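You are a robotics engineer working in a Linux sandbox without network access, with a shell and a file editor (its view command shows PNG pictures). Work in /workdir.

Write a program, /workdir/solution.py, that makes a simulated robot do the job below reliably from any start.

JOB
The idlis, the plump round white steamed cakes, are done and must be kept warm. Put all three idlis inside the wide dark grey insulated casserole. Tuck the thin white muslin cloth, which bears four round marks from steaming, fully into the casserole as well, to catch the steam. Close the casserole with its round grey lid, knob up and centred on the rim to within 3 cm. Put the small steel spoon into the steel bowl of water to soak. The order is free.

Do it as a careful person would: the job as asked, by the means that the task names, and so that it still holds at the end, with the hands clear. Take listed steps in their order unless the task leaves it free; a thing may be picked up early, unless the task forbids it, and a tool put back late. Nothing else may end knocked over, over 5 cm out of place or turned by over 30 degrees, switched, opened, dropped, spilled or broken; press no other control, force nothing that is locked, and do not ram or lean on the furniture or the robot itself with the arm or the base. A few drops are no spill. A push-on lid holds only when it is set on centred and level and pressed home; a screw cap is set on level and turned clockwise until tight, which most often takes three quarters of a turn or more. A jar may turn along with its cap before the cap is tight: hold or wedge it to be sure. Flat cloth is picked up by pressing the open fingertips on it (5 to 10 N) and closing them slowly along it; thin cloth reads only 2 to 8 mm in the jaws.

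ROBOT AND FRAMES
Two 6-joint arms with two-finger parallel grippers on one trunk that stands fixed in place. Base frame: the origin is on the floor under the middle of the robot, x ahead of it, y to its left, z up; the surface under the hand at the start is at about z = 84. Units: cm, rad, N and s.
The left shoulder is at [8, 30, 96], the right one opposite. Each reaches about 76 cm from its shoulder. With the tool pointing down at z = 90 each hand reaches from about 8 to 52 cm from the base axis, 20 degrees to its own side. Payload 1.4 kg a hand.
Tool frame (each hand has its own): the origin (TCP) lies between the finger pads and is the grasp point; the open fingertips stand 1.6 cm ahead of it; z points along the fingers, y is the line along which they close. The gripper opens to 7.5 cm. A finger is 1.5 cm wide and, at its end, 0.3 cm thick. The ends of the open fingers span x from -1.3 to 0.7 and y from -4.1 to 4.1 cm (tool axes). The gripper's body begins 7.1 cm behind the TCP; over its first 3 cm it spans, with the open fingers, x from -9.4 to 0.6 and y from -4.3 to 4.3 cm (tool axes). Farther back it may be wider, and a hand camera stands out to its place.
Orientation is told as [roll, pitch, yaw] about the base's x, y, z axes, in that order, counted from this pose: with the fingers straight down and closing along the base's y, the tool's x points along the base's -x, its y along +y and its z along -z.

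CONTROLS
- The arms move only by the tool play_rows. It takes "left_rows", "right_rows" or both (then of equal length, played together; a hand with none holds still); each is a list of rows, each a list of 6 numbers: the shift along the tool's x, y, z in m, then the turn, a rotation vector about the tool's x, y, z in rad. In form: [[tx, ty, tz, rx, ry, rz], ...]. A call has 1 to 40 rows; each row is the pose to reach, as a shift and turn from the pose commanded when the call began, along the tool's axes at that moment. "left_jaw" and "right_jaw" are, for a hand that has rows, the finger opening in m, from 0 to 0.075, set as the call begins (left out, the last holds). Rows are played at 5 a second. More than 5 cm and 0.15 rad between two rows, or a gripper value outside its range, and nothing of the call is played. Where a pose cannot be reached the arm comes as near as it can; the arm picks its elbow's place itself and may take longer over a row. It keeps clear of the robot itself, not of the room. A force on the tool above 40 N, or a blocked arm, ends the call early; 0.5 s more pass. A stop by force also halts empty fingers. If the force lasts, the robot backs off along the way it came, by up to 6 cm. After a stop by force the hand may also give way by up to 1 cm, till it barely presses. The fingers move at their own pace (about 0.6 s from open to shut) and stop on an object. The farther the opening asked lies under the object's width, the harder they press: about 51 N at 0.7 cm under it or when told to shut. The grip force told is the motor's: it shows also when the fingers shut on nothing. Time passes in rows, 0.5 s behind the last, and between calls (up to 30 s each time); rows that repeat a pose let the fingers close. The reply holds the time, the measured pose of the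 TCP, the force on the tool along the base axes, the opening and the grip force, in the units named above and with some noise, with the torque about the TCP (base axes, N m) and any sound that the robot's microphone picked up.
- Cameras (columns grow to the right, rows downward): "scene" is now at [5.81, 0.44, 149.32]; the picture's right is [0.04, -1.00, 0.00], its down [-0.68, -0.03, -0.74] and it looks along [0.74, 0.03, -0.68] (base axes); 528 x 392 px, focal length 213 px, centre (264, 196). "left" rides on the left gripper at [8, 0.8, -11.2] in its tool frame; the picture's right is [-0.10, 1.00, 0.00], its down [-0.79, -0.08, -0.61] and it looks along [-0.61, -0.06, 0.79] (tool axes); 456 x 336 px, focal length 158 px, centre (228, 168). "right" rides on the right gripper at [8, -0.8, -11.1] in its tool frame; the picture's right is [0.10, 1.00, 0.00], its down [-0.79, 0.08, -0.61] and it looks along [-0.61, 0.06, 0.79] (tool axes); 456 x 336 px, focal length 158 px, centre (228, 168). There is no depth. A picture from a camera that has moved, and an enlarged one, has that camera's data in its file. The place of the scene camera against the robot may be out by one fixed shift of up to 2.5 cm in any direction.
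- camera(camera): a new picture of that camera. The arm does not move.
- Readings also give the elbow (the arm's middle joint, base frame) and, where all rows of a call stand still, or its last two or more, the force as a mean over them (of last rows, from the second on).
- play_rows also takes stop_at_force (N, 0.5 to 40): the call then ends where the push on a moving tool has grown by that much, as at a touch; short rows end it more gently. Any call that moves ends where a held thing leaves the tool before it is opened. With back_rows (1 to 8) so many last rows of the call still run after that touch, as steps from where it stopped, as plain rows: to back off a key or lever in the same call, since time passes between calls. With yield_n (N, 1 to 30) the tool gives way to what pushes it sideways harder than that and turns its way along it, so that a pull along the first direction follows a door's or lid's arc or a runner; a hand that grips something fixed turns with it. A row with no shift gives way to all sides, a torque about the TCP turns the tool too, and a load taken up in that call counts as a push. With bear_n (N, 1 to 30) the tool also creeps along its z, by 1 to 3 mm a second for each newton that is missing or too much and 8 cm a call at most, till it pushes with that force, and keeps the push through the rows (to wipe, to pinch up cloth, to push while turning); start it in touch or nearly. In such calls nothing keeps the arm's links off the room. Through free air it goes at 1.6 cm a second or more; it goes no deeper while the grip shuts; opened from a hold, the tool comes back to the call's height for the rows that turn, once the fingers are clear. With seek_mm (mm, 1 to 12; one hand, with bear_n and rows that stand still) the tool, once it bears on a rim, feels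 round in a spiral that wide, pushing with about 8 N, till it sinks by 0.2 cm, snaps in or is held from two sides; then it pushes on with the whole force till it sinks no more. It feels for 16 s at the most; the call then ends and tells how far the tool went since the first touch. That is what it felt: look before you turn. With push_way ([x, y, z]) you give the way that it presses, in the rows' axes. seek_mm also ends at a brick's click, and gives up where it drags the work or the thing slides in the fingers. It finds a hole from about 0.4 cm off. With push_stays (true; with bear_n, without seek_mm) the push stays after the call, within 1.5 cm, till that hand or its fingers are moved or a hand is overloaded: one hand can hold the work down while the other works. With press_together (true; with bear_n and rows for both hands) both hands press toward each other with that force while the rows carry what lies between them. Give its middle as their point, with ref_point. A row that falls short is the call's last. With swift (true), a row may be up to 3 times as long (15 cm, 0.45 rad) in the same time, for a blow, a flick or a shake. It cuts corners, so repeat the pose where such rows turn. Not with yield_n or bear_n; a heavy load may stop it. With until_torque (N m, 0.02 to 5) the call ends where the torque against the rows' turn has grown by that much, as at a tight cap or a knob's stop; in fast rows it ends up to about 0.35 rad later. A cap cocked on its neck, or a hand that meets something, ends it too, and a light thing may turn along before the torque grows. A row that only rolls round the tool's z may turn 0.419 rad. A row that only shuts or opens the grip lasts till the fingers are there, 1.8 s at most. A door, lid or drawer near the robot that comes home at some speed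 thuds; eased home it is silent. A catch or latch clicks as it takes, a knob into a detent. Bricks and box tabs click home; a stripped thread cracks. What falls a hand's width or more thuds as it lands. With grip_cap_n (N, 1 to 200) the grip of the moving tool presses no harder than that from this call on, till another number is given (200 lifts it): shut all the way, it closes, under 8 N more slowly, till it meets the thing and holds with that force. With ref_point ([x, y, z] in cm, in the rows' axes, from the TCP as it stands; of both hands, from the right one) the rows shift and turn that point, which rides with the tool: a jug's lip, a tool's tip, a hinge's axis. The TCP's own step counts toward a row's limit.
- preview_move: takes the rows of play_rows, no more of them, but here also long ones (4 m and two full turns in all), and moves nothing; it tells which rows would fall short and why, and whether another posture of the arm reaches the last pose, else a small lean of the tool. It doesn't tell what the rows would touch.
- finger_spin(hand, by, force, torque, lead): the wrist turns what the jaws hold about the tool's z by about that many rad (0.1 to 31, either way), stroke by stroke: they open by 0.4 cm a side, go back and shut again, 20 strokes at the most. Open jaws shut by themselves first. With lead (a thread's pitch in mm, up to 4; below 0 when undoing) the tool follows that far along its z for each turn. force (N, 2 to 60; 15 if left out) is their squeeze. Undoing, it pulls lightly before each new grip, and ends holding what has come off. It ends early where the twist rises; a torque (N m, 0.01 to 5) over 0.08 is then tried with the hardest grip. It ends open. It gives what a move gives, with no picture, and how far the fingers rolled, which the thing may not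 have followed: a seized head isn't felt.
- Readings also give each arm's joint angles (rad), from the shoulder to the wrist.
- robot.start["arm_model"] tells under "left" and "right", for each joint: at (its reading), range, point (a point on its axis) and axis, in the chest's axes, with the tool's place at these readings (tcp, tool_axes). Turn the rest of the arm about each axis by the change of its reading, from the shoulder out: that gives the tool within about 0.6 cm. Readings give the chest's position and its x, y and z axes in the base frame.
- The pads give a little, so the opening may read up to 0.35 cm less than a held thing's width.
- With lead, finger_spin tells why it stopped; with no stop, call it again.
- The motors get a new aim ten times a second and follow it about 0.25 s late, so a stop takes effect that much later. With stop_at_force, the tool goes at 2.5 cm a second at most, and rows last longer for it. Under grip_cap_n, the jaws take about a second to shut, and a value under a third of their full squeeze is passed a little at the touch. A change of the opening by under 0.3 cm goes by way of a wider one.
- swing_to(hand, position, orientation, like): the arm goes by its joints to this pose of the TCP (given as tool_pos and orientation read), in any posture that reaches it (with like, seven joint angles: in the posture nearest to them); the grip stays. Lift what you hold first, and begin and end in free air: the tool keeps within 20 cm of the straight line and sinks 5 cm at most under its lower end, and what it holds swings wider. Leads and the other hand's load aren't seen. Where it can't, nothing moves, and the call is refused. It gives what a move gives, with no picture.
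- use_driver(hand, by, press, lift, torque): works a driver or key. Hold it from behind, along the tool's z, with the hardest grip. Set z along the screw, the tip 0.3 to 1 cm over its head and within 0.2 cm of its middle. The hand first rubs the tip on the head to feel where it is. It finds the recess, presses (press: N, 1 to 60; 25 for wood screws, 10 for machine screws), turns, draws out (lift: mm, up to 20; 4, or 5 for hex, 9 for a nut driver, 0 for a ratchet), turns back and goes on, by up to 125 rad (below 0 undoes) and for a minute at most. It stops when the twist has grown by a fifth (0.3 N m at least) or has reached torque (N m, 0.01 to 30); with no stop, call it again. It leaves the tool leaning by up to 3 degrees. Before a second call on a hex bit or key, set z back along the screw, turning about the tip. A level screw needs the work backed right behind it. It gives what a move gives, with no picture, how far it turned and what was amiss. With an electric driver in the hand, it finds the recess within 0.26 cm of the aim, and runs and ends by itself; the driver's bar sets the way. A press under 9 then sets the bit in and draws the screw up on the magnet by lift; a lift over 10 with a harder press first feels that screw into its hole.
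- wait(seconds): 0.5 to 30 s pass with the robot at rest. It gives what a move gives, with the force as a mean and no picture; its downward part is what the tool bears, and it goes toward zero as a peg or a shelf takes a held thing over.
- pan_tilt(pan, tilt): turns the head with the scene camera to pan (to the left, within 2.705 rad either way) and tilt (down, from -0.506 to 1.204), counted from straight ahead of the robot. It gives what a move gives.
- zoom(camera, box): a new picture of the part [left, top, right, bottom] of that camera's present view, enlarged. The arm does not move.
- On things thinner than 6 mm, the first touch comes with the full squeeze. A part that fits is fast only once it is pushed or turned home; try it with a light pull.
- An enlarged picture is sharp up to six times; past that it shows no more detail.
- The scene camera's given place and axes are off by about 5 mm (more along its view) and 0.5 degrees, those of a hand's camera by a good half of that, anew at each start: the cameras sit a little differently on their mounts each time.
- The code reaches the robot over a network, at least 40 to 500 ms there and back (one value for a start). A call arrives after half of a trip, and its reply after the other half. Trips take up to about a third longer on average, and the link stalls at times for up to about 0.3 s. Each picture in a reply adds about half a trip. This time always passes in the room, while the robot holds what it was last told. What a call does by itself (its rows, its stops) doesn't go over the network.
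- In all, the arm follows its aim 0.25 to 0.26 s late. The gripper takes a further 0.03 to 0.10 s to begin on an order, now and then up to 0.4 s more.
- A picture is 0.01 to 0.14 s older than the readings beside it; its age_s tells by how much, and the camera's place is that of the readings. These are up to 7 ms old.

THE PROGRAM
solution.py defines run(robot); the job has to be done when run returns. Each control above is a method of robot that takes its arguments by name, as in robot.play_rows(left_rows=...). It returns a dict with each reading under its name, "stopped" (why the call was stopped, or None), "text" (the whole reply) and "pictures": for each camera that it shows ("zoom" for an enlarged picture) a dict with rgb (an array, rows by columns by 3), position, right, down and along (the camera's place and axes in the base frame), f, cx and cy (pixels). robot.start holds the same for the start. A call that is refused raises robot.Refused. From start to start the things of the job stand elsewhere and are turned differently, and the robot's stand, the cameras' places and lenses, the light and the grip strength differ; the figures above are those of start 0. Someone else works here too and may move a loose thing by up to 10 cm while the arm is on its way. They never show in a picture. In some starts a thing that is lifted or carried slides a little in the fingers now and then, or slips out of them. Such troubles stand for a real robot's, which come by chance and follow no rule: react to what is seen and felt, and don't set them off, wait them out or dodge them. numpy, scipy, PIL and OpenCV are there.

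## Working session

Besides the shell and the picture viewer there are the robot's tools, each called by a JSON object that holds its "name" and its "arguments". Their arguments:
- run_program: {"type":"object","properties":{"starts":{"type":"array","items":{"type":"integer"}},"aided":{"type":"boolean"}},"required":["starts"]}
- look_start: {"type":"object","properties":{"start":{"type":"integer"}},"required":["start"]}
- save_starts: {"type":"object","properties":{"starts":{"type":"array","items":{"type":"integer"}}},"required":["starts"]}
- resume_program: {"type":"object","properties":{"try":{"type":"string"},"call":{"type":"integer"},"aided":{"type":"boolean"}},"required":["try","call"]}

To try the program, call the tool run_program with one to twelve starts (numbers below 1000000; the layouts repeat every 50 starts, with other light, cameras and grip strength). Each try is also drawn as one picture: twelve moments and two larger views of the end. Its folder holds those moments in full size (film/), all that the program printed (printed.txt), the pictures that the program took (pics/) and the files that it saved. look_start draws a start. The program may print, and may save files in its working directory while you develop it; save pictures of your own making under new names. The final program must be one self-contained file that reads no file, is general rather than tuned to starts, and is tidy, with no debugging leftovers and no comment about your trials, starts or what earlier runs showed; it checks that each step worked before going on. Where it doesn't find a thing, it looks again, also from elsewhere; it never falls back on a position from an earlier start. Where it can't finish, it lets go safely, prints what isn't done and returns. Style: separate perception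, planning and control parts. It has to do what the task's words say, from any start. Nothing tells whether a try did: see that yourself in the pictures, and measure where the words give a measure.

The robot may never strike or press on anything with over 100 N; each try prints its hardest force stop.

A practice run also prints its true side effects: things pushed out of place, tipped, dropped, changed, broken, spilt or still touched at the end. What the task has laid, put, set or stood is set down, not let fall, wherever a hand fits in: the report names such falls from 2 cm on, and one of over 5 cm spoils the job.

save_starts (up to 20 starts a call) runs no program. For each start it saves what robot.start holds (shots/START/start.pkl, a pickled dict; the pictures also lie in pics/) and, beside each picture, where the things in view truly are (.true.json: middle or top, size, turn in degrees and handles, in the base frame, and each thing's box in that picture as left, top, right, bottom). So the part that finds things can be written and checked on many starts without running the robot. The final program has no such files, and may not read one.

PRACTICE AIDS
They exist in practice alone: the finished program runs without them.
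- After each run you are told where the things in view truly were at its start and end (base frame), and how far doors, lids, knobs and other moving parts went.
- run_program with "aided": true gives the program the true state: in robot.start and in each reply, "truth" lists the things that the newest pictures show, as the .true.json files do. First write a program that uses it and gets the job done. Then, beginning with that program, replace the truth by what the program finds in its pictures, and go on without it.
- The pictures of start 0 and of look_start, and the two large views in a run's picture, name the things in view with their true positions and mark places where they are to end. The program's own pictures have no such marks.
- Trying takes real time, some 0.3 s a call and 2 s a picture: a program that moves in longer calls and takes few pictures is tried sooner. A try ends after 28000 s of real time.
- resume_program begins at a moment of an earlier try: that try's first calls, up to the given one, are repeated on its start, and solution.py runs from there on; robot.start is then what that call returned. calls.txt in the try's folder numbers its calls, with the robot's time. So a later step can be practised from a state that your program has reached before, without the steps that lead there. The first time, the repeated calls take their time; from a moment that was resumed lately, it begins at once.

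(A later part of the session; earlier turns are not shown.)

```bash
cd /workdir/dev; ls; wc -l p*.py dbg.py; cat build.sh; cat p1_common.py
```

```text
a1.py
a2.py
a3.py
a4.py
a5.py
a6.py
a7.py
a8.py
build.sh
ctl0.py
dbg.py
e1.py
e2.py
e3.py
kin.py
m_lid.py
main_x.py
mont.py
old_p5.py
p1_common.py
p2_perception.py
p3_planning.py
p4_control.py
p5_task.py
p6_main.py
reg0.py
replay.py
show.sh
sumr.sh
t1.py
t10.py
t11.py
t2.py
t3.py
t4.py
t5.py
t6.py
t7.py
t8.py
t9.py
view0.py
ws.py
x_cloth.py
x_idli.py
    76 p1_common.py
   728 p2_perception.py
   516 p3_planning.py
   179 p4_control.py
   444 p5_task.py
     4 p6_main.py
    37 dbg.py
  1984 total
#!/bin/bash
cd /workdir/dev; cat p1_common.py p2_perception.py p3_planning.py p4_control.py p5_task.py ${1:-p6_main.py} dbg.py > ../solution.py; python3 -m py_compile ../solution.py
"""Keep the idlis warm: idlis and muslin into the casserole, lid on, spoon into the water.

The head camera maps the mottled counter top. Matching each hand picture against that map
gives the true pose of the hand, which the motor readings only roughly tell. Lengths are in
cm, angles in rad, forces in N, all in the base frame unless said otherwise.
"""
import copy
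from dataclasses import dataclass

import cv2
import numpy as np
from scipy import ndimage
from scipy.optimize import least_squares
from scipy.signal import fftconvolve
from scipy.spatial import ConvexHull
from scipy.spatial.transform import Rotation

COUNTER_Z = 84.0

CASSEROLE_RADIUS, CASSEROLE_INNER, CASSEROLE_LIP = 14.35, 12.2, 13.93
CASSEROLE_FLOOR_Z, CASSEROLE_SEAT_Z, CASSEROLE_TOP_Z = 85.2, 94.3, 95.0
LID_RADIUS, LID_EDGE_HEIGHT, LID_HEIGHT, KNOB_RADIUS = 13.55, 1.05, 5.9, 2.42
BOWL_RADIUS, BOWL_FLOOR_RADIUS, BOWL_FLOOR_Z, BOWL_TOP_Z = 8.1, 5.6, 84.4, 90.5
IDLI_RADIUS, IDLI_HALF_HEIGHT = 3.7, 1.3
SPOON_LENGTH, SPOON_HEIGHT = 18.9, 1.0

IDLI_COUNT = 3

JAW_OPEN = 7.5
SECTORS, SIGHT_SPAN = ((60.0, 30.0), (58.0, 0.0), (53.0, -30.0), (55.0, -70.0)), 30.0
TOOL_DOWN = np.diag([-1.0, 1.0, -1.0])
UP = np.array([0.0, 0.0, 1.0])


class Trouble(Exception):
    """A step did not work out; the message says how."""


class Unseen(Trouble):
    """A thing is not in the pictures."""


class Unreachable(Trouble):
    """No pose of the arm does what is asked."""


def rotation(vector):
    return Rotation.from_rotvec(vector).as_matrix()


def rotvec(matrix):
    return Rotation.from_matrix(matrix).as_rotvec()


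def turn_z(angle):
    return rotation(np.multiply.outer(angle, UP))


def unit(v):
    v = np.asarray(v, float)
    return v / (np.linalg.norm(v, axis=-1, keepdims=True) + 1e-12)


def direction(angle):
    return np.stack([np.cos(angle), np.sin(angle)], -1)


def at_height(xy, z):
    xy = np.asarray(xy, float)[..., :2]
    return np.concatenate([xy, np.broadcast_to(z, xy.shape[:-1])[..., None]], -1)


def apart(a, b):
    """Horizontal distance."""
    return np.linalg.norm(np.asarray(a)[..., :2] - np.asarray(b)[..., :2], axis=-1)
```

```bash
cd /workdir/dev; cat p2_perception.py | head -520
```

```text
# --------------------------------------------------------------------------- perception

class View:
    """A picture with its pinhole camera."""

    def __init__(self, picture):
        self.rgb = np.ascontiguousarray(picture["rgb"], np.uint8)
        self.position = np.array(picture["position"], float)
        axes = np.array([picture["right"], picture["down"], picture["along"]], float).T
        self.axes = Rotation.from_matrix(axes).as_matrix()
        self.f = float(picture["f"])
        self.centre = np.array([picture["cx"], picture["cy"]], float) - 0.5
        self.clear = np.ones(self.rgb.shape[:2], np.uint8)

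    def placed(self, position, axes):
        other = copy.copy(self)
        other.position, other.axes = position, axes
        return other

    def nudged(self, change):
        return self.placed(self.position + change[:3], rotation(change[3:]) @ self.axes)

    def depth(self, points):
        return (np.asarray(points, float) - self.position) @ self.axes[:, 2]

    def project(self, points):
        local = (np.asarray(points, float) - self.position) @ self.axes
        return self.f * local[..., :2] / np.maximum(local[..., 2:], 0.05) + self.centre

    def rays(self, pixels):
        flat = (np.asarray(pixels, float) - self.centre) / self.f
        return np.concatenate([flat, np.ones_like(flat[..., :1])], -1) @ self.axes.T

    def on_plane(self, pixels, z):
        rays = self.rays(pixels)
        return self.position + rays * ((z - self.position[2]) / np.minimum(rays[..., 2:], -1e-3))

    def seen_on(self, points, z):
        """Where the lines of sight through these points meet the plane at height z."""
        rays = np.asarray(points, float) - self.position
        return self.position + rays * ((z - self.position[2]) / np.minimum(rays[..., 2:], -1e-3))

    def sample(self, points):
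        """Colours at a two-dimensional array of points, and which of them are in clear view."""
        uv = self.project(points).astype(np.float32)
        colours = cv2.remap(self.rgb, uv[..., 0], uv[..., 1], cv2.INTER_LINEAR, borderMode=cv2.BORDER_REPLICATE)
        seen = cv2.remap(self.clear, uv[..., 0], uv[..., 1], cv2.INTER_NEAREST) > 0
        return colours.astype(np.float32), seen & (self.depth(points) > 1.0)

    def hide(self, points):
        """Marks the outline of these points as blocked."""
        hull = cv2.convexHull(np.clip(self.project(points), -3000, 3000).astype(np.int32))
        cv2.fillConvexPoly(self.clear, hull, 0)

    def without(self, things):
        """A copy in which the things, given as point sets, are blocked."""
        other = copy.copy(self)
        other.clear = self.clear.copy()
        for points in things:
            if (self.depth(points) > 1.0).sum() > 2:
                other.hide(points[self.depth(points) > 1.0])
        return other


class Overhead:
    """A view resampled onto a horizontal plane; rows run along x and columns along y."""

    def __init__(self, view, low, high, z, cell, coarsest=0.6):
        self.origin, self.z, self.cell = np.array(low[:2], float), z, cell
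        self.shape = tuple(np.round((np.array(high[:2]) - self.origin) / cell).astype(int))
        self.points = at_height(self.xy(np.stack(np.indices(self.shape), -1)), z)
        self.rgb, self.seen = view.sample(self.points)
        depth = np.maximum(view.depth(self.points), 0.1)
        self.grain = np.sqrt(depth ** 3 / max(view.position[2] - z, 0.1)) / view.f
        self.seen &= self.grain < coarsest
        self.light = np.log(self.rgb.mean(-1) + 8.0)

    @classmethod
    def around(cls, view, centre, half, z, cell):
        return cls(view, np.array(centre[:2]) - half, np.array(centre[:2]) + half, z, cell)

    def xy(self, index):
        return self.origin + self.cell * np.asarray(index)

    def smooth(self, image, sigma, mask=None):
        weight = (self.seen if mask is None else mask).astype(np.float32)
        sigma = sigma / self.cell
        total = cv2.GaussianBlur(weight, (0, 0), sigma)
        return cv2.GaussianBlur(image.astype(np.float32) * weight, (0, 0), sigma) / (total + 1e-5)

    def green(self, sigma=0.3):
        log = np.log(self.rgb + 6.0)
        return self.smooth(log @ np.float32([-0.6, 1.0, -0.4]), sigma)

    def mottle(self, mask):
        """The fine pattern of the surface with light and contrast evened out."""
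        detail = self.smooth(self.light, 0.2, mask) - self.smooth(self.light, 0.9, mask)
        return (mask * detail / np.sqrt(self.smooth(detail ** 2, 1.2, mask) + 1e-4)).astype(np.float32)

    def edges(self):
        """Edge field: the phase is twice the gradient's angle and the size saturates at 1."""
        field = 0
        for channel in (self.smooth(self.light, 0.15), 4.0 * self.green()):
            gx, gy = np.gradient(channel, self.cell)
            field = field + (gx + 1j * gy) ** 2
        field = self.smooth(field.real, 0.15) + 1j * self.smooth(field.imag, 0.15)
        return field / (np.abs(field) + 0.08) * ndimage.binary_erosion(self.seen, iterations=2)

    def stencil(self, offsets, weights):
        """A kernel holding the weights at the given offsets from its middle."""
        half = int(np.abs(offsets).max() / self.cell) + 2
        kernel = np.zeros((2 * half + 1,) * 2, np.result_type(weights, float))
        index = np.round(offsets / self.cell).astype(int) + half
        np.add.at(kernel, (index[:, 0], index[:, 1]), weights)
        return kernel

    def correlate(self, image, offsets, weights):
        return fftconvolve(image, self.stencil(offsets, weights)[::-1, ::-1], mode="same").real

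    def ring_match(self, radius):
        """For each cell, how well a circle about it follows edges."""
        angles = np.linspace(0, 2 * np.pi, 720, endpoint=False)
        offsets = radius * direction(angles)
        share = self.correlate(self.seen.astype(float), offsets, np.full(720, 1 / 720))
        return self.correlate(self.edges(), offsets, np.exp(-2j * angles) / 720) / np.maximum(share, 0.6)

    def peaks(self, score, spacing, count):
        best = (score == ndimage.maximum_filter(score, int(2 * spacing / self.cell) + 1)) & (score > 0)
        index = np.argwhere(best)
        return [(self.xy(i), score[tuple(i)]) for i in index[np.argsort(-score[best])[:count]]]


class CounterMap:
    """The counter's mottled pattern seen from above, against which cameras are located."""

    LOW, HIGH, CELL = np.array([26.0, -118.0]), np.array([104.0, 70.0]), 0.2
    PATCH, FRONT_ROWS = 13, 90

    def __init__(self):
        self.forget()

    def forget(self):
        shape = tuple(np.round((self.HIGH - self.LOW) / self.CELL).astype(int))
        self.pattern = np.zeros(shape, np.float32)
        self.grain = np.full(shape, np.inf)
        self.front = 0

    def add(self, view, things=None):
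        """Takes in a head picture. Things are point sets that hide the counter; without them colour decides."""
        top = Overhead(view, self.LOW, self.HIGH, COUNTER_Z, self.CELL)
        green = top.green(0.5)
        typical = np.median(green[top.seen])
        covered = (green < typical - (0.035 if things is None else 0.13)).astype(np.uint8)
        for points in things or []:
            index = (view.seen_on(points, COUNTER_Z)[:, 1::-1] - self.LOW[::-1]) / self.CELL
            cv2.fillConvexPoly(covered, cv2.convexHull(index.astype(np.int32)), 1)
        bare = top.seen & ~ndimage.binary_dilation(covered, iterations=3)
        in_front = (top.seen & (green > typical - 0.035)).sum(1) < 0.3 * top.seen.sum(1)
        self.front = max(self.front, np.flatnonzero(np.r_[True, in_front[:self.FRONT_ROWS]])[-1] + 9)
        bare[:self.front] = False
        better = bare & (top.grain < self.grain)
        self.pattern[better], self.grain[better] = top.mottle(bare)[better], top.grain[better]

    def matches(self, view, search):
        """Pixels of the view and the counter points that they show."""
        top = Overhead(view, self.LOW, self.HIGH, COUNTER_Z, self.CELL, coarsest=0.45)
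        h, s = self.PATCH, int(search / self.CELL)
        glaring = top.smooth(top.light, 0.3) > np.log(215.0)
        pattern = top.mottle(top.seen & ~glaring)
        usable = ndimage.uniform_filter(np.float32(top.seen & ~glaring), 2 * h + 1) > 0.8
        usable &= ndimage.uniform_filter(np.float32(np.isfinite(self.grain)), 2 * h + 1) > 0.7
        spots = np.argwhere(usable[::7, ::7]) * 7
        spots = spots[np.argsort(top.grain[tuple(spots.T)] * np.random.default_rng(0).uniform(0.4, 1, len(spots)))]
        known = np.pad(self.pattern, h + s)
        pattern = np.pad(pattern, h)
        seen, true = [], []
        for i, j in spots[:260]:
            fit = cv2.matchTemplate(known[i:i + 2 * (h + s) + 1, j:j + 2 * (h + s) + 1],
                                    pattern[i:i + 2 * h + 1, j:j + 2 * h + 1], cv2.TM_CCOEFF_NORMED)
            a, b = np.unravel_index(fit.argmax(), fit.shape)
            if fit[a, b] > 0.45 and 0 < a < 2 * s and 0 < b < 2 * s and pointed(fit[a - 1:a + 2, b - 1:b + 2]):
                seen.append(top.xy([i, j]))
                true.append(top.xy([i + a - s + vertex(fit[a - 1:a + 2, b]), j + b - s + vertex(fit[a, b - 1:b + 2])]))
        seen, true = np.reshape(seen, (-1, 2)), np.reshape(true, (-1, 2))
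        return view.project(at_height(seen, COUNTER_Z)), true

    def locate(self, view, shift=1.5, turn=0.06):
        """The view with its camera where the pattern says it is, or None. Shift and turn are the expected errors."""
        spread = np.repeat([shift, turn], 3)
        change = np.zeros(6)
        for search in (5.0, 1.6, 0.8):
            pixels, true = self.matches(view.nudged(change), search)
            if len(true) < 12:
                return None

            def miss(c):
                return view.nudged(c).on_plane(pixels, COUNTER_Z)[:, :2] - true

            if search > 2:
                change = consensus(miss, spread)
            for scale in (3.0, 1.0):
                change = least_squares(lambda c: np.r_[miss(c).ravel() / 0.1, 2 * c / spread], change,
                                       loss="cauchy", f_scale=scale, x_scale=spread, max_nfev=12).x
        agreed = np.linalg.norm(miss(change), axis=1) < 0.2
        self.debug = (agreed.sum(), len(agreed))
        if agreed.sum() < 20 or agreed.mean() < 0.4 or np.abs(change / spread).max() > 3.5:
            return None
        return view.nudged(change)


def pointed(nine):
    """Whether the middle of three by three samples is a peak rather than a ridge."""
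    twist = (nine[0, 0] + nine[2, 2] - nine[0, 2] - nine[2, 0]) / 4
    least, most = np.linalg.eigvalsh([[nine[1, 1] * 2 - nine[0, 1] - nine[2, 1], -twist],
                                      [-twist, nine[1, 1] * 2 - nine[1, 0] - nine[1, 2]]])
    return least > 0.12 * most


def vertex(three):
    """Offset of the top of the parabola through three samples."""
    return 0.5 * (three[0] - three[2]) / min(three[0] - 2 * three[1] + three[2], -1e-6)


def consensus(miss, spread, trials=600):
    """The small camera change on which most matches agree, from random triples of them."""
    base = miss(np.zeros(6))
    slope = np.stack([(miss(step) - base) / 0.05 for step in np.diag(0.05 * spread)], -1)
    picks = np.random.default_rng(0).integers(len(base), size=(trials, 3))
    rows, right = slope[picks].reshape(trials, 6, 6), -base[picks].reshape(trials, 6, 1)
    transposed = rows.transpose(0, 2, 1)
    guesses = np.linalg.solve(transposed @ rows + 0.03 * np.eye(6), transposed @ right)[..., 0]
    left = np.linalg.norm(base + np.einsum("nik,tk->tni", slope, guesses), axis=-1)
    return guesses[np.exp(-(left / 0.4) ** 2).sum(1).argmax()] * spread


def radial_profiles(view, centre, z, radii, count=120):
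    """Log brightness along rays from a centre, one ray to a row, and which rays are in clear view."""
    angles = np.linspace(0, 2 * np.pi, count, endpoint=False)
    points = np.asarray(centre)[:2] + direction(angles)[:, None] * radii[None, :, None]
    colours, seen = view.sample(at_height(points, z))
    return angles, colours, seen.all(1)


def fit_circle(view, centre, z, radius, band, feature):
    """Centre, radius and support of the circle along which feature(colours, step) peaks."""
    size = radius
    for width in (band, band / 2):
        radii = np.arange(size - width, size + width, 0.04)
        angles, colours, seen = radial_profiles(view, centre, z, radii)
        if seen.sum() < 30:
            return np.asarray(centre)[:2], radius, 0.0
        rim = (centre[:2] + direction(angles) * radii[feature(colours).argmax(1), None])[seen]
        pull = 0.3 if seen.mean() > 0.7 else 30.0
        fit = least_squares(lambda c: np.r_[apart(rim, c) - c[2], (c[2] - radius) * pull], np.r_[centre[:2], size],
                            loss="cauchy", f_scale=0.08).x
        centre, size = fit[:2], fit[2]
    return centre, size, np.mean(np.abs(apart(rim, centre) - size) < 0.15)


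def darkening(colours):
    return -ndimage.gaussian_filter1d(colours.mean(-1), 2.0, axis=1, order=1, mode="nearest")


def greening(colours):
    green = np.log(colours + 6) @ np.float32([-0.6, 1.0, -0.4])
    change = ndimage.gaussian_filter1d(green, 3.0, axis=1, order=1, mode="nearest")
    step = ndimage.gaussian_filter1d(np.log(colours.mean(-1) + 8), 2.0, axis=1, order=1, mode="nearest")
    return 4 * change + np.abs(step)


def bright_line(colours):
    return -ndimage.gaussian_filter1d(np.log(colours.mean(-1) + 8), 3.0, axis=1, order=2, mode="nearest")


def disc_level(view, centre, z, inner, outer):
    """Colours that are in view within a horizontal annulus."""
    angles = np.linspace(0, 2 * np.pi, 48, endpoint=False)
    points = np.asarray(centre)[:2] + direction(angles)[:, None] * np.linspace(inner, outer, 6)[None, :, None]
    colours, seen = view.sample(at_height(points, z))
    return colours[seen] if seen.mean() > 0.3 else np.full((1, 3), np.nan)


def ring_candidates(view, near, span, z, radius, count=4):
    top = Overhead.around(view, near, span + radius + 1, z, 0.2)
    score = top.ring_match(radius) * (apart(top.points, near) < span)
    return top.peaks(score, 2.0, count)


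def fit_lip(view, centre):
    """The casserole's bright outer lip, told from the seat just inside it by its size."""
    radii = np.arange(11.5, 17.0, 0.04)
    angles, colours, seen = radial_profiles(view, centre, CASSEROLE_TOP_Z, radii)
    ridge = np.tanh(bright_line(colours) / 0.01) * seen[:, None]
    steps = np.arange(-1.6, 1.61, 0.08)
    sizes = CASSEROLE_LIP + (np.arange(-0.1, 0.51, 0.1) if seen.mean() > 0.7 else np.zeros(1))
    options = np.stack(np.meshgrid(steps, steps, sizes), -1).reshape(-1, 3)
    index = np.round((options[:, 2:] + options[:, :2] @ direction(angles).T - radii[0]) / 0.04).astype(int)
    best = options[ridge[np.arange(len(angles)), np.clip(index, 0, len(radii) - 1)].sum(1).argmax()]
    return fit_circle(view, centre + best[:2], CASSEROLE_TOP_Z, best[2], 0.35, bright_line)


def find_casserole(view, near, span, least=0.6):
    for centre, score in ring_candidates(view, near, span, CASSEROLE_TOP_Z, CASSEROLE_LIP, 1):
        centre, radius, support = fit_lip(view, centre)
        DEBUG.append(('cas', np.round(centre, 1), round(score, 2), np.round(radius, 2), round(support, 2)))
        if score > least and support > 0.8 * least:
            return centre
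    return None


def find_bowl(view, near, span):
    for centre, score in ring_candidates(view, near, span, BOWL_TOP_Z, BOWL_RADIUS, 3):
        centre, radius, support = fit_circle(view, centre, BOWL_TOP_Z, BOWL_RADIUS, 0.7, darkening)
        DEBUG.append(('bowl', round(score, 2), np.round(radius, 2), round(support, 2)))
        if score > 0.45 and support > 0.5:
            return centre
    return None


def find_knob(view, near, span, foot_z=COUNTER_Z):
    """The middle of a level lid whose edge rests at foot_z, from its pale knob and its outline."""
    z = foot_z + LID_HEIGHT
    outline = Overhead.around(view, near, span + LID_RADIUS + 1, foot_z + LID_EDGE_HEIGHT, 0.2)
    rim = ndimage.maximum_filter(outline.ring_match(LID_RADIUS), 7)
    found = []
    for centre, score in ring_candidates(view, near, span, z, KNOB_RADIUS, 12):
        index = np.round((centre - outline.origin) / outline.cell).astype(int)
        found.append((score + rim[tuple(index)], score, centre))
    for total, score, centre in sorted(found, key=lambda f: -f[0])[:2]:
        centre, radius, support = fit_circle(view, centre, z, KNOB_RADIUS, 0.6, darkening)
        DEBUG.append(('knob', round(score, 2), round(total - score, 2), np.round(radius, 2), round(support, 2)))
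        if score > 0.6 and total - score > 0.3 and support > 0.6:
            return centre
    return None


@dataclass
class Idli:
    centre: np.ndarray
    outline: np.ndarray


def trace_idli(view, centre, z):
    """The outline of a white round thing on the dark counter, or None."""
    radii = np.arange(1.6, 6.0, 0.04)
    for _ in range(2):
        angles, colours, _ = radial_profiles(view, centre, z, radii, 72)
        points = at_height(centre + direction(angles)[:, None] * radii[None, :, None], z)
        seen = view.sample(points)[1]
        drop = darkening(colours) * ndimage.binary_erosion(seen, np.ones((1, 7)), border_value=1)
        reach = ndimage.median_filter(radii[drop.argmax(1)], 5, mode="wrap")
        index = (drop * (np.abs(radii - reach[:, None]) < 0.3)).argmax(1)
        rays = np.arange(72)
        inside = colours[rays, np.maximum(index - 14, 0)].mean(-1)
        outside = colours[rays, np.minimum(index + 14, len(radii) - 1)].mean(-1)
        good = (outside < 0.75 * inside) & seen[rays, np.minimum(index + 5, len(radii) - 1)]
        if good.mean() < max(0.7 * seen[:, radii.searchsorted(IDLI_RADIUS + 0.8)].mean(), 0.5):
            return None
        outline = points[rays, index, :2][good]
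        centre = least_squares(lambda c: apart(outline, c) - c[2], np.r_[centre, IDLI_RADIUS]).x[:2]
    sizes = apart(outline, centre)
    body = disc_level(view, centre, z, 0.0, 2.4).mean(-1)
    ground = disc_level(view, centre, z, 4.9, 5.6).mean(-1)
    if 0: DEBUG.append(("idli", centre.round(0), sizes.mean().round(2), sizes.std().round(2), (np.percentile(body, 5) / np.median(body)).round(2), (np.median(ground) / np.median(body)).round(2)))
    if (2.8 < sizes.mean() < 4.5 and sizes.std() < 0.8 and np.percentile(body, 5) > 0.7 * np.median(body)
            and np.median(ground) < 0.62 * np.median(body)):
        return Idli(centre, outline)
    return None


def find_idlis(view, near, span, rest_z=COUNTER_Z):
    z = rest_z + IDLI_HALF_HEIGHT
    top = Overhead.around(view, near, span + 7, z, 0.25)
    blob = (top.smooth(top.light, 1.6) - top.smooth(top.light, 4.0)) * top.seen * (apart(top.points, near) < span)
    idlis = []
    for centre, score in top.peaks(blob, 2.5, 14):
        idli = trace_idli(view, centre, z) if score > 0.12 else None
        if idli is not None and all(apart(idli.centre, other.centre) > 4 for other in idlis):
            idlis.append(idli)
    return idlis


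@dataclass
class Spoon:
    centre: np.ndarray
    heading: float


SPOON_STATIONS = np.array([-9.45, -9.0, -7.5, -4.0, 0.0, 2.8, 3.4, 4.2, 5.2, 6.2, 7.4, 8.6, 9.2, 9.45])
SPOON_HALF_WIDTHS = np.array([0.1, 0.55, 0.68, 0.55, 0.4, 0.35, 0.75, 1.5, 1.88, 1.95, 1.75, 1.2, 0.6, 0.1])
SPOON_HEIGHTS = np.array([0.35, 0.35, 0.35, 0.8, 1.45, 1.7, 1.55, 1.5, 1.42, 1.35, 1.25, 1.1, 1.05, 1.0])


def find_spoon(view, near, span):
    """The spoon's middle and the heading from its handle to its head."""
    along = np.linspace(-9.4, 9.4, 150)
    half = np.interp(along, SPOON_STATIONS, SPOON_HALF_WIDTHS)
    heights = np.tile(COUNTER_Z + np.interp(along, SPOON_STATIONS, SPOON_HEIGHTS), 6)
    side = along + 1j * half
    normal = 1j * np.gradient(side) / np.abs(np.gradient(side))
    border, normals = np.r_[side, side.conj()], np.r_[normal, normal.conj()]
    model = np.r_[border, along + 0.5j * half, along - 0.5j * half, border + 0.7 * normals]

    def best(top, headings, centre, limit):
        edges, green = top.edges(), top.green(0.2)
        found = []
        for heading in headings:
            spin = np.exp(1j * heading)
            points = at_height(centre[:2] + np.c_[(model * spin).real, (model * spin).imag], heights)
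            flat = view.seen_on(points, top.z)[:, :2] - centre[:2]
            shape = top.correlate(edges, flat[:300], (normals * spin).conj() ** 2 / 300)
            colour = top.correlate(green, flat[300:], np.repeat([-1, 1], 300) / 300)
            score = (shape + np.clip(6 * colour, -0.25, 0.25)) * (apart(top.points, centre) < limit)
            index = np.unravel_index(score.argmax(), top.shape)
            found.append((score[index], heading, top.xy(index)))
        return max(found, key=lambda f: f[0])

    z = COUNTER_Z + SPOON_HEIGHT
    _, heading, centre = best(Overhead.around(view, near, span + 10, z, 0.25), np.radians(np.arange(0, 360, 4)),
                              np.asarray(near), span)
    fine = Overhead.around(view, centre, 13, z, 0.1)
    score, heading, centre = best(fine, heading + np.radians(np.r_[-4:4.1, 177:183.1]), centre, 2.5)
    DEBUG.append(('spoon', round(score, 2), centre))
    return Spoon(centre, heading) if score > 0.78 else None


FINGERTIPS = np.array([[0.55, -3.98, 1.6], [0.55, 3.98, 1.6]])


def fingertip_pixels(view, expected):
    """The pixels of the two dark fingertips, which point up in the picture, or None."""
    light = cv2.GaussianBlur(np.log(view.rgb.mean(-1) + 8), (0, 0), 1.0)
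    size = view.f / 158.0
    tips = []
    for (u, v), outward in zip(expected, (-1, 1)):
        left, top = int(u - 16 * size), int(v - 14 * size)
        window = light[top:int(v + 30 * size), left:int(u + 16 * size)]
        seed = (int(26 * size + v - top), int(u - left + outward * 7 * size))
        dark, ground = window[seed], np.median(window[:int(10 * size)])
        labels, _ = ndimage.label(window < np.log((np.exp(dark) + np.exp(ground)) / 2))
        rows, columns = np.nonzero(labels == labels[seed])
        if ground < dark + 0.35 or rows.min() == 0:
            return None
        end = rows < rows.min() + 1.5 * size
        tips.append([left + columns[end].mean(), top + rows.min() - 0.5])
    return np.array(tips)


def mount_shift(view):
    """How far the hand camera sits from its told place; the view is in tool axes with the jaws open."""
    pixels = fingertip_pixels(view, view.project(FINGERTIPS))
    if pixels is None:
        return None
    fit = least_squares(lambda d: (view.placed(view.position + d, view.axes).project(FINGERTIPS) - pixels).ravel(),
                        np.zeros(3))
    return fit.x if np.linalg.norm(fit.x) < 1.0 and np.abs(fit.fun).max() < view.f / 120 else None


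def measure_casserole(view, centre):
    """The measure functions give a ring's view, height, true radius and measured radius."""
    return view, CASSEROLE_TOP_Z, CASSEROLE_LIP, fit_lip(view, centre)[1]


def measure_bowl(view, centre):
    return view, BOWL_TOP_Z, BOWL_RADIUS, fit_circle(view, centre, BOWL_TOP_Z, BOWL_RADIUS, 0.5, darkening)[1]


def measure_lid(view, centre):
    z = COUNTER_Z + LID_EDGE_HEIGHT
    return view, z, LID_RADIUS, fit_circle(view, centre, z, LID_RADIUS, 0.8, greening)[1]


def height_error(rings):
    """How much too high the head camera is told to be, from (view, z, true radius, measured radius) of rings."""
    errors = [(view.position[2] - z) * (1 - true / measured) for view, z, true, measured in rings]
    return float(np.clip(np.average(errors, weights=[ring[2] for ring in rings]), -3.0, 3.0))


def cylinder(centre, radius, low, high):
    """Points on the two rims of an upright cylinder."""
    ring = np.asarray(centre)[:2] + radius * direction(np.linspace(0, 2 * np.pi, 24, endpoint=False))
    return np.r_[at_height(ring, low), at_height(ring, high)]


def depth_within(patch, points):
    """How far inside the outline of a patch of points each of the given points lies."""
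    faces = ConvexHull(patch).equations
    return -(np.asarray(points)[..., :2] @ faces[:, :2].T + faces[:, 2]).max(-1)


def pale_patches(view, near, span):
    """The large pale patches on the counter, each as the points covering it and how much it looks like muslin."""
    top = Overhead.around(view, near, span + 14, COUNTER_Z + 0.3, 0.25)
    if top.seen.sum() < 500:
        return []
    light = top.smooth(top.light, 0.2)
    log = np.log(top.rgb + 6.0)
    blue = top.smooth(log[..., 2] - log[..., 0], 0.4)
    dark = top.seen & (light < np.percentile(light[top.seen], 25))
    pale = top.seen & (light > np.median(light[dark]) + 0.8) & (blue > np.median(blue[dark]) - 0.15)
    labels, count = ndimage.label(ndimage.binary_opening(ndimage.binary_fill_holes(pale), iterations=2))
    patches = []
    for label in range(1, count + 1):
        patch = labels == label
        points = top.points[patch][:, :2]
        if len(points) * top.cell ** 2 < 70.0 or apart(points.mean(0), near) > span:
            continue
        border = ndimage.binary_dilation(patch, iterations=5) & ~ndimage.binary_dilation(patch, iterations=2) & top.seen
        step = np.median(light[patch]) - np.median(light[border]) if border.any() else 0.0
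        rough = np.mean(np.abs(light - top.smooth(light, 0.8, patch))[patch])
        DEBUG.append(('pale', points.mean(0).round(1), len(points) * top.cell ** 2, round(step, 2), 'rough %.3f' % rough, (np.percentile(blue[patch], [25, 75]) - np.median(blue[dark])).round(2)))
        if step > 0.55:
            patches.append((points, np.percentile(blue[patch], 75) - 2 * rough + min(len(points) * top.cell ** 2, 200) / 1000))
    return patches


class Mouth:
    """What a view shows in the plane of a vessel's rim, kept to tell later what has come into it or onto it."""
```

```bash
cd /workdir/dev; sed -n 520,730p p2_perception.py
```

```text
    def __init__(self, view, centre, inner, outer, z):
        top = Overhead.around(view, centre, round(outer) + 1.0, z, 0.2)
        self.view, self.centre, self.z = view, centre, z
        self.offsets = top.points[..., :2] - centre
        self.inside = top.seen & (np.linalg.norm(self.offsets, axis=-1) < inner - 0.3)
        self.colour = np.stack([top.smooth(np.log(top.rgb[..., c] + 20.0), 0.15) for c in range(3)], -1)
        self.angles, colours, self.rim_seen = radial_profiles(view, centre, z, np.linspace(inner + 0.1, outer, 24), 72)
        self.rim = np.log(colours.mean(-1) + 20.0).mean(1)
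        self.light = np.log(view.rgb.mean(-1) + 20.0).mean()

    def arrival(self, before, z):
        """The offset from the vessel's middle of what has come to lie in it at height z, or None."""
        drift = 1.2 * (self.light - before.light)
        change = np.maximum(self.colour - ndimage.maximum_filter(before.colour, (5, 5, 1)) - max(drift, 0),
                            ndimage.minimum_filter(before.colour, (5, 5, 1)) + min(drift, 0) - self.colour).max(-1)
        cells = self.offsets[ndimage.binary_opening(change > 0.07) & self.inside & before.inside]
        DEBUG.append(('arrival', round(len(cells) * 0.04, 1), 'drift', drift))
        if len(cells) < 40:
            return None
        return self.view.seen_on(at_height(self.centre + np.median(cells, axis=0), self.z), z)[:2] - self.centre

    def draped(self, before):
        """The bearing at which something pale has come to lie on the rim, or None."""
        gain = (self.rim - before.rim - self.light + before.light) * (self.rim_seen & before.rim_seen)
        gain = ndimage.uniform_filter1d(gain, 3, mode="wrap")
        DEBUG.append(('draped', float(gain.max())))
        if gain.max() < 0.25:
            return None
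        return self.angles[ndimage.uniform_filter1d(gain, 5, mode="wrap").argmax()]


def foot_unchanged(view, earlier, centre):
    """Whether the casserole's steel foot, which shows even when the rim is covered, is where it was earlier."""
    toward = earlier.position[:2] - centre
    rays = direction(np.arctan2(toward[1], toward[0]) + np.linspace(-1.0, 1.0, 60))
    points = at_height(centre + rays[:, None] * np.arange(12.0, 15.0, 0.06)[None, :, None], COUNTER_Z + 1.0)
    details, seen = [], True
    for colours, in_view in (view.sample(points), earlier.sample(points)):
        light = np.log(colours.mean(-1) + 20.0)
        details.append(ndimage.gaussian_filter1d(light, 2.5, axis=1, order=1, mode="nearest"))
        seen = seen & ndimage.binary_erosion(in_view, np.ones((1, 9)), border_value=1)
    a, b = (detail[seen] for detail in details)
    likeness = a @ b / (np.linalg.norm(a) * np.linalg.norm(b) + 1e-9)
    DEBUG.append(('foot', float(likeness)))
    return likeness > 0.55


def hand_outline(opening):
    """Point sets in tool axes whose outlines cover the hand in its own camera's picture."""
    half = opening / 2
    finger = np.array([[0.8, -0.1, 1.8], [0.8, 0.5, 1.8], [-1.2, -0.1, 1.8], [0.8, -0.1, -7.0], [0.8, 2.7, -4.0],
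                       [0.8, 2.7, -7.0], [-9.8, -0.1, -3.9], [-9.8, 2.7, -3.9]]) + [0, half, 0]
    body = np.array([[x, y, z] for x in (-9.8, 0.9) for y in (-6.4, 6.4) for z in (-4.6, -16.0)])
    return finger, finger * [1, -1, 1], body


def place_of(thing):
    return np.atleast_2d(getattr(thing, "centre", thing)).mean(0)


def first(*options):
    return next((option for option in options if option is not None), None)


def facing(sights, place):
    """Of a list of (view, middle of its area), the view that shows a place best."""
    return min(sights, key=lambda sight: apart(sight[1], place))[0]


def search(finder, sights):
    """The first find in a list of (view, middle of its area), measured again in the view that faces it best."""
    for view, middle in sights:
        found = finder(view, middle, SIGHT_SPAN)
        if found is not None:
            best = facing(sights, place_of(found))
            better = None if best is view else finder(best, place_of(found), 3.0)
            return found if better is None else better
    return None


class Scene:
    """Where the things of the job were last seen."""

    def __init__(self):
        self.casserole = self.casserole_view = self.bowl = self.lid = self.spoon = self.cloth = None
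        self.lid_foot, self.lid_seen = COUNTER_Z, False
        self.idlis, self.stowed, self.clutter, self.sights = [], [], None, []

    def solids(self):
        """Point sets around the casserole, the lid and the bowl."""
        shapes = [(self.casserole, CASSEROLE_RADIUS + 0.3, COUNTER_Z, CASSEROLE_TOP_Z),
                  (self.bowl, BOWL_RADIUS + 0.3, COUNTER_Z, BOWL_TOP_Z),
                  (self.lid, LID_RADIUS + 0.2, self.lid_foot, self.lid_foot + 1.4),
                  (self.lid, KNOB_RADIUS + 0.5, self.lid_foot, self.lid_foot + LID_HEIGHT)]
        return [cylinder(*shape) for shape in shapes if shape[0] is not None]

    def things(self):
        """Point sets around everything that is known to cover the counter."""
        things = self.solids() + [cylinder(idli.centre, IDLI_RADIUS + 0.6, COUNTER_Z, COUNTER_Z + 2) for idli in self.idlis]
        return things + [at_height(patch, COUNTER_Z + 0.3) for patch in [self.cloth] + self.clutter if patch is not None]

    def update(self, sights):
        """Finds things anew in sights that run from the left of the counter to its right."""
        self.sights = sights
        known, found = self.casserole, search(find_casserole, sights[::-1])
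        self.casserole = first(found, known)
        self.find_lid(sights[::-1])
        if self.lid_foot == CASSEROLE_SEAT_Z and known is not None and self.casserole_stands(self.head_sight(known), known):
            self.casserole = known  # the lid's edge is easily taken for the rim
        elif found is not None:
            self.casserole_view = self.head_sight(found)
        self.bowl = first(search(find_bowl, sights), self.bowl)
        self.find_cloth(self.uncovered(self.solids()))
        self.idlis = []
        seen = [(apart(idli.centre, middle), idli) for view, middle in self.uncovered(self.things())
                for idli in find_idlis(view, middle, SIGHT_SPAN)]
        for _, idli in sorted(seen, key=lambda pair: pair[0]):
            if all(apart(idli.centre, other.centre) > 4 for other in self.idlis):
                self.idlis.append(idli)
        DEBUG.append(('scene', 'cas', self.casserole, 'lid', self.lid, self.lid_foot, self.lid_seen, 'bowl', self.bowl, 'idli', np.round([i.centre for i in self.idlis], 1).tolist(), 'cloth', None if self.cloth is None else self.cloth.mean(0)))

    def head_sight(self, place):
        return facing(self.sights[:len(SECTORS)], place)

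    def casserole_stands(self, view, place):
        return foot_unchanged(view, self.casserole_view, place)

    def uncovered(self, things):
        return [(view.without(things), middle) for view, middle in self.sights]

    def find_spoon(self):
        """Looks for the spoon on the left hand's side of the counter."""
        self.spoon = search(find_spoon, [sight for sight in self.uncovered(self.things()) if sight[1][1] > -15])

    def find_lid(self, sights):
        """Looks for the lid on the counter and then on the casserole. Unseen, it stays where it was."""
        vessel = [] if self.casserole is None else [cylinder(self.casserole, CASSEROLE_RADIUS, COUNTER_Z, CASSEROLE_TOP_Z)]
        lid, foot = search(find_knob, [(view.without(vessel), middle) for view, middle in sights]), COUNTER_Z
        if lid is None and vessel:
            lid, foot = find_knob(facing(sights, self.casserole), self.casserole, 10.0, CASSEROLE_SEAT_Z), CASSEROLE_SEAT_Z
        self.lid_seen = lid is not None
        if self.lid_seen:
            self.lid, self.lid_foot = lid, foot

    def closed(self, tolerance):
        return self.lid_seen and self.lid_foot == CASSEROLE_SEAT_Z and apart(self.lid, self.casserole) < tolerance

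    def casserole_mouth(self):
        return Mouth(self.head_sight(self.casserole), self.casserole, CASSEROLE_INNER, CASSEROLE_RADIUS, CASSEROLE_TOP_Z)

    def bowl_mouth(self):
        return Mouth(self.head_sight(self.bowl), self.bowl, BOWL_RADIUS - 0.6, BOWL_RADIUS, BOWL_TOP_Z)

    def find_cloth(self, sights):
        """The cloth is the likeliest pale patch; the others at the first look are the kitchen's steelware."""
        patches = [patch for view, middle in sights for patch in pale_patches(view, middle, SIGHT_SPAN)]
        patches = [patch for patch in patches if all(apart(place_of(patch[0]), place_of(c)) > 8 for c in self.clutter or [])]
        self.cloth = None
        if patches:
            likeliest = place_of(max(patches, key=lambda patch: patch[1])[0])
            self.cloth = max((points for points, _ in patches if apart(place_of(points), likeliest) < 10), key=len)
        if self.clutter is None:
            self.clutter = [points for points, _ in patches if apart(place_of(points), likeliest) >= 10]

    def spot_idli(self, view, idli):
        """The spot methods update a thing from a close picture and tell how far it has moved, or None if unseen."""
        others = [other for other in self.idlis if other is not idli]
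        seen = [found for found in find_idlis(view.without(self.solids()), idli.centre, 13.0)
                if all(apart(found.centre, other.centre) > 3.5 for other in others)]
        if not seen:
            return None
        found = min(seen, key=lambda f: apart(f.centre, idli.centre))
        moved = apart(found.centre, idli.centre)
        earlier = idli.outline + (found.centre - idli.centre) * (moved > 1.5)
        hidden = apart(earlier[:, None], found.outline).min(1) > 1.3
        idli.centre, idli.outline = found.centre, np.r_[found.outline, earlier[hidden]]
        return moved

    def spot_casserole(self, view):
        """This one takes a head picture."""
        if self.casserole_stands(view, self.casserole):
            return 0.0
        moved = self.spot("casserole", find_casserole(view, self.casserole, 13.0, 0.4))
        if moved is not None:
            self.casserole_view = view
        return moved

    def spot_cloth(self, view):
        """From close by only a part of the cloth shows, so it counts as moved only if that lies outside its outline."""
        patches = pale_patches(view.without(self.solids()), place_of(self.cloth), 16.0)
        if not patches:
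            middle = view.sample(at_height(self.cloth[None, ::20], COUNTER_Z))
            return 0.0 if middle[1].any() and np.median(middle[0][middle[1]]) > 110 else None
        seen = max((points for points, _ in patches), key=len)
        stray = np.mean(depth_within(self.cloth, seen) < -1.5)
        DEBUG.append(('cloth stray', stray, len(seen) / len(self.cloth)))
        return self.spot("cloth", seen) if stray > 0.08 else 0.0

    def spot(self, name, found, noise=0.0):
        if found is None:
            DEBUG.append(('unseen', name))
            return None
        moved = apart(place_of(found), place_of(getattr(self, name)))
        DEBUG.append(('spot', name, place_of(found), 'moved', moved))
        if moved < noise:
            return 0.0
        setattr(self, name, found)
        return moved
```

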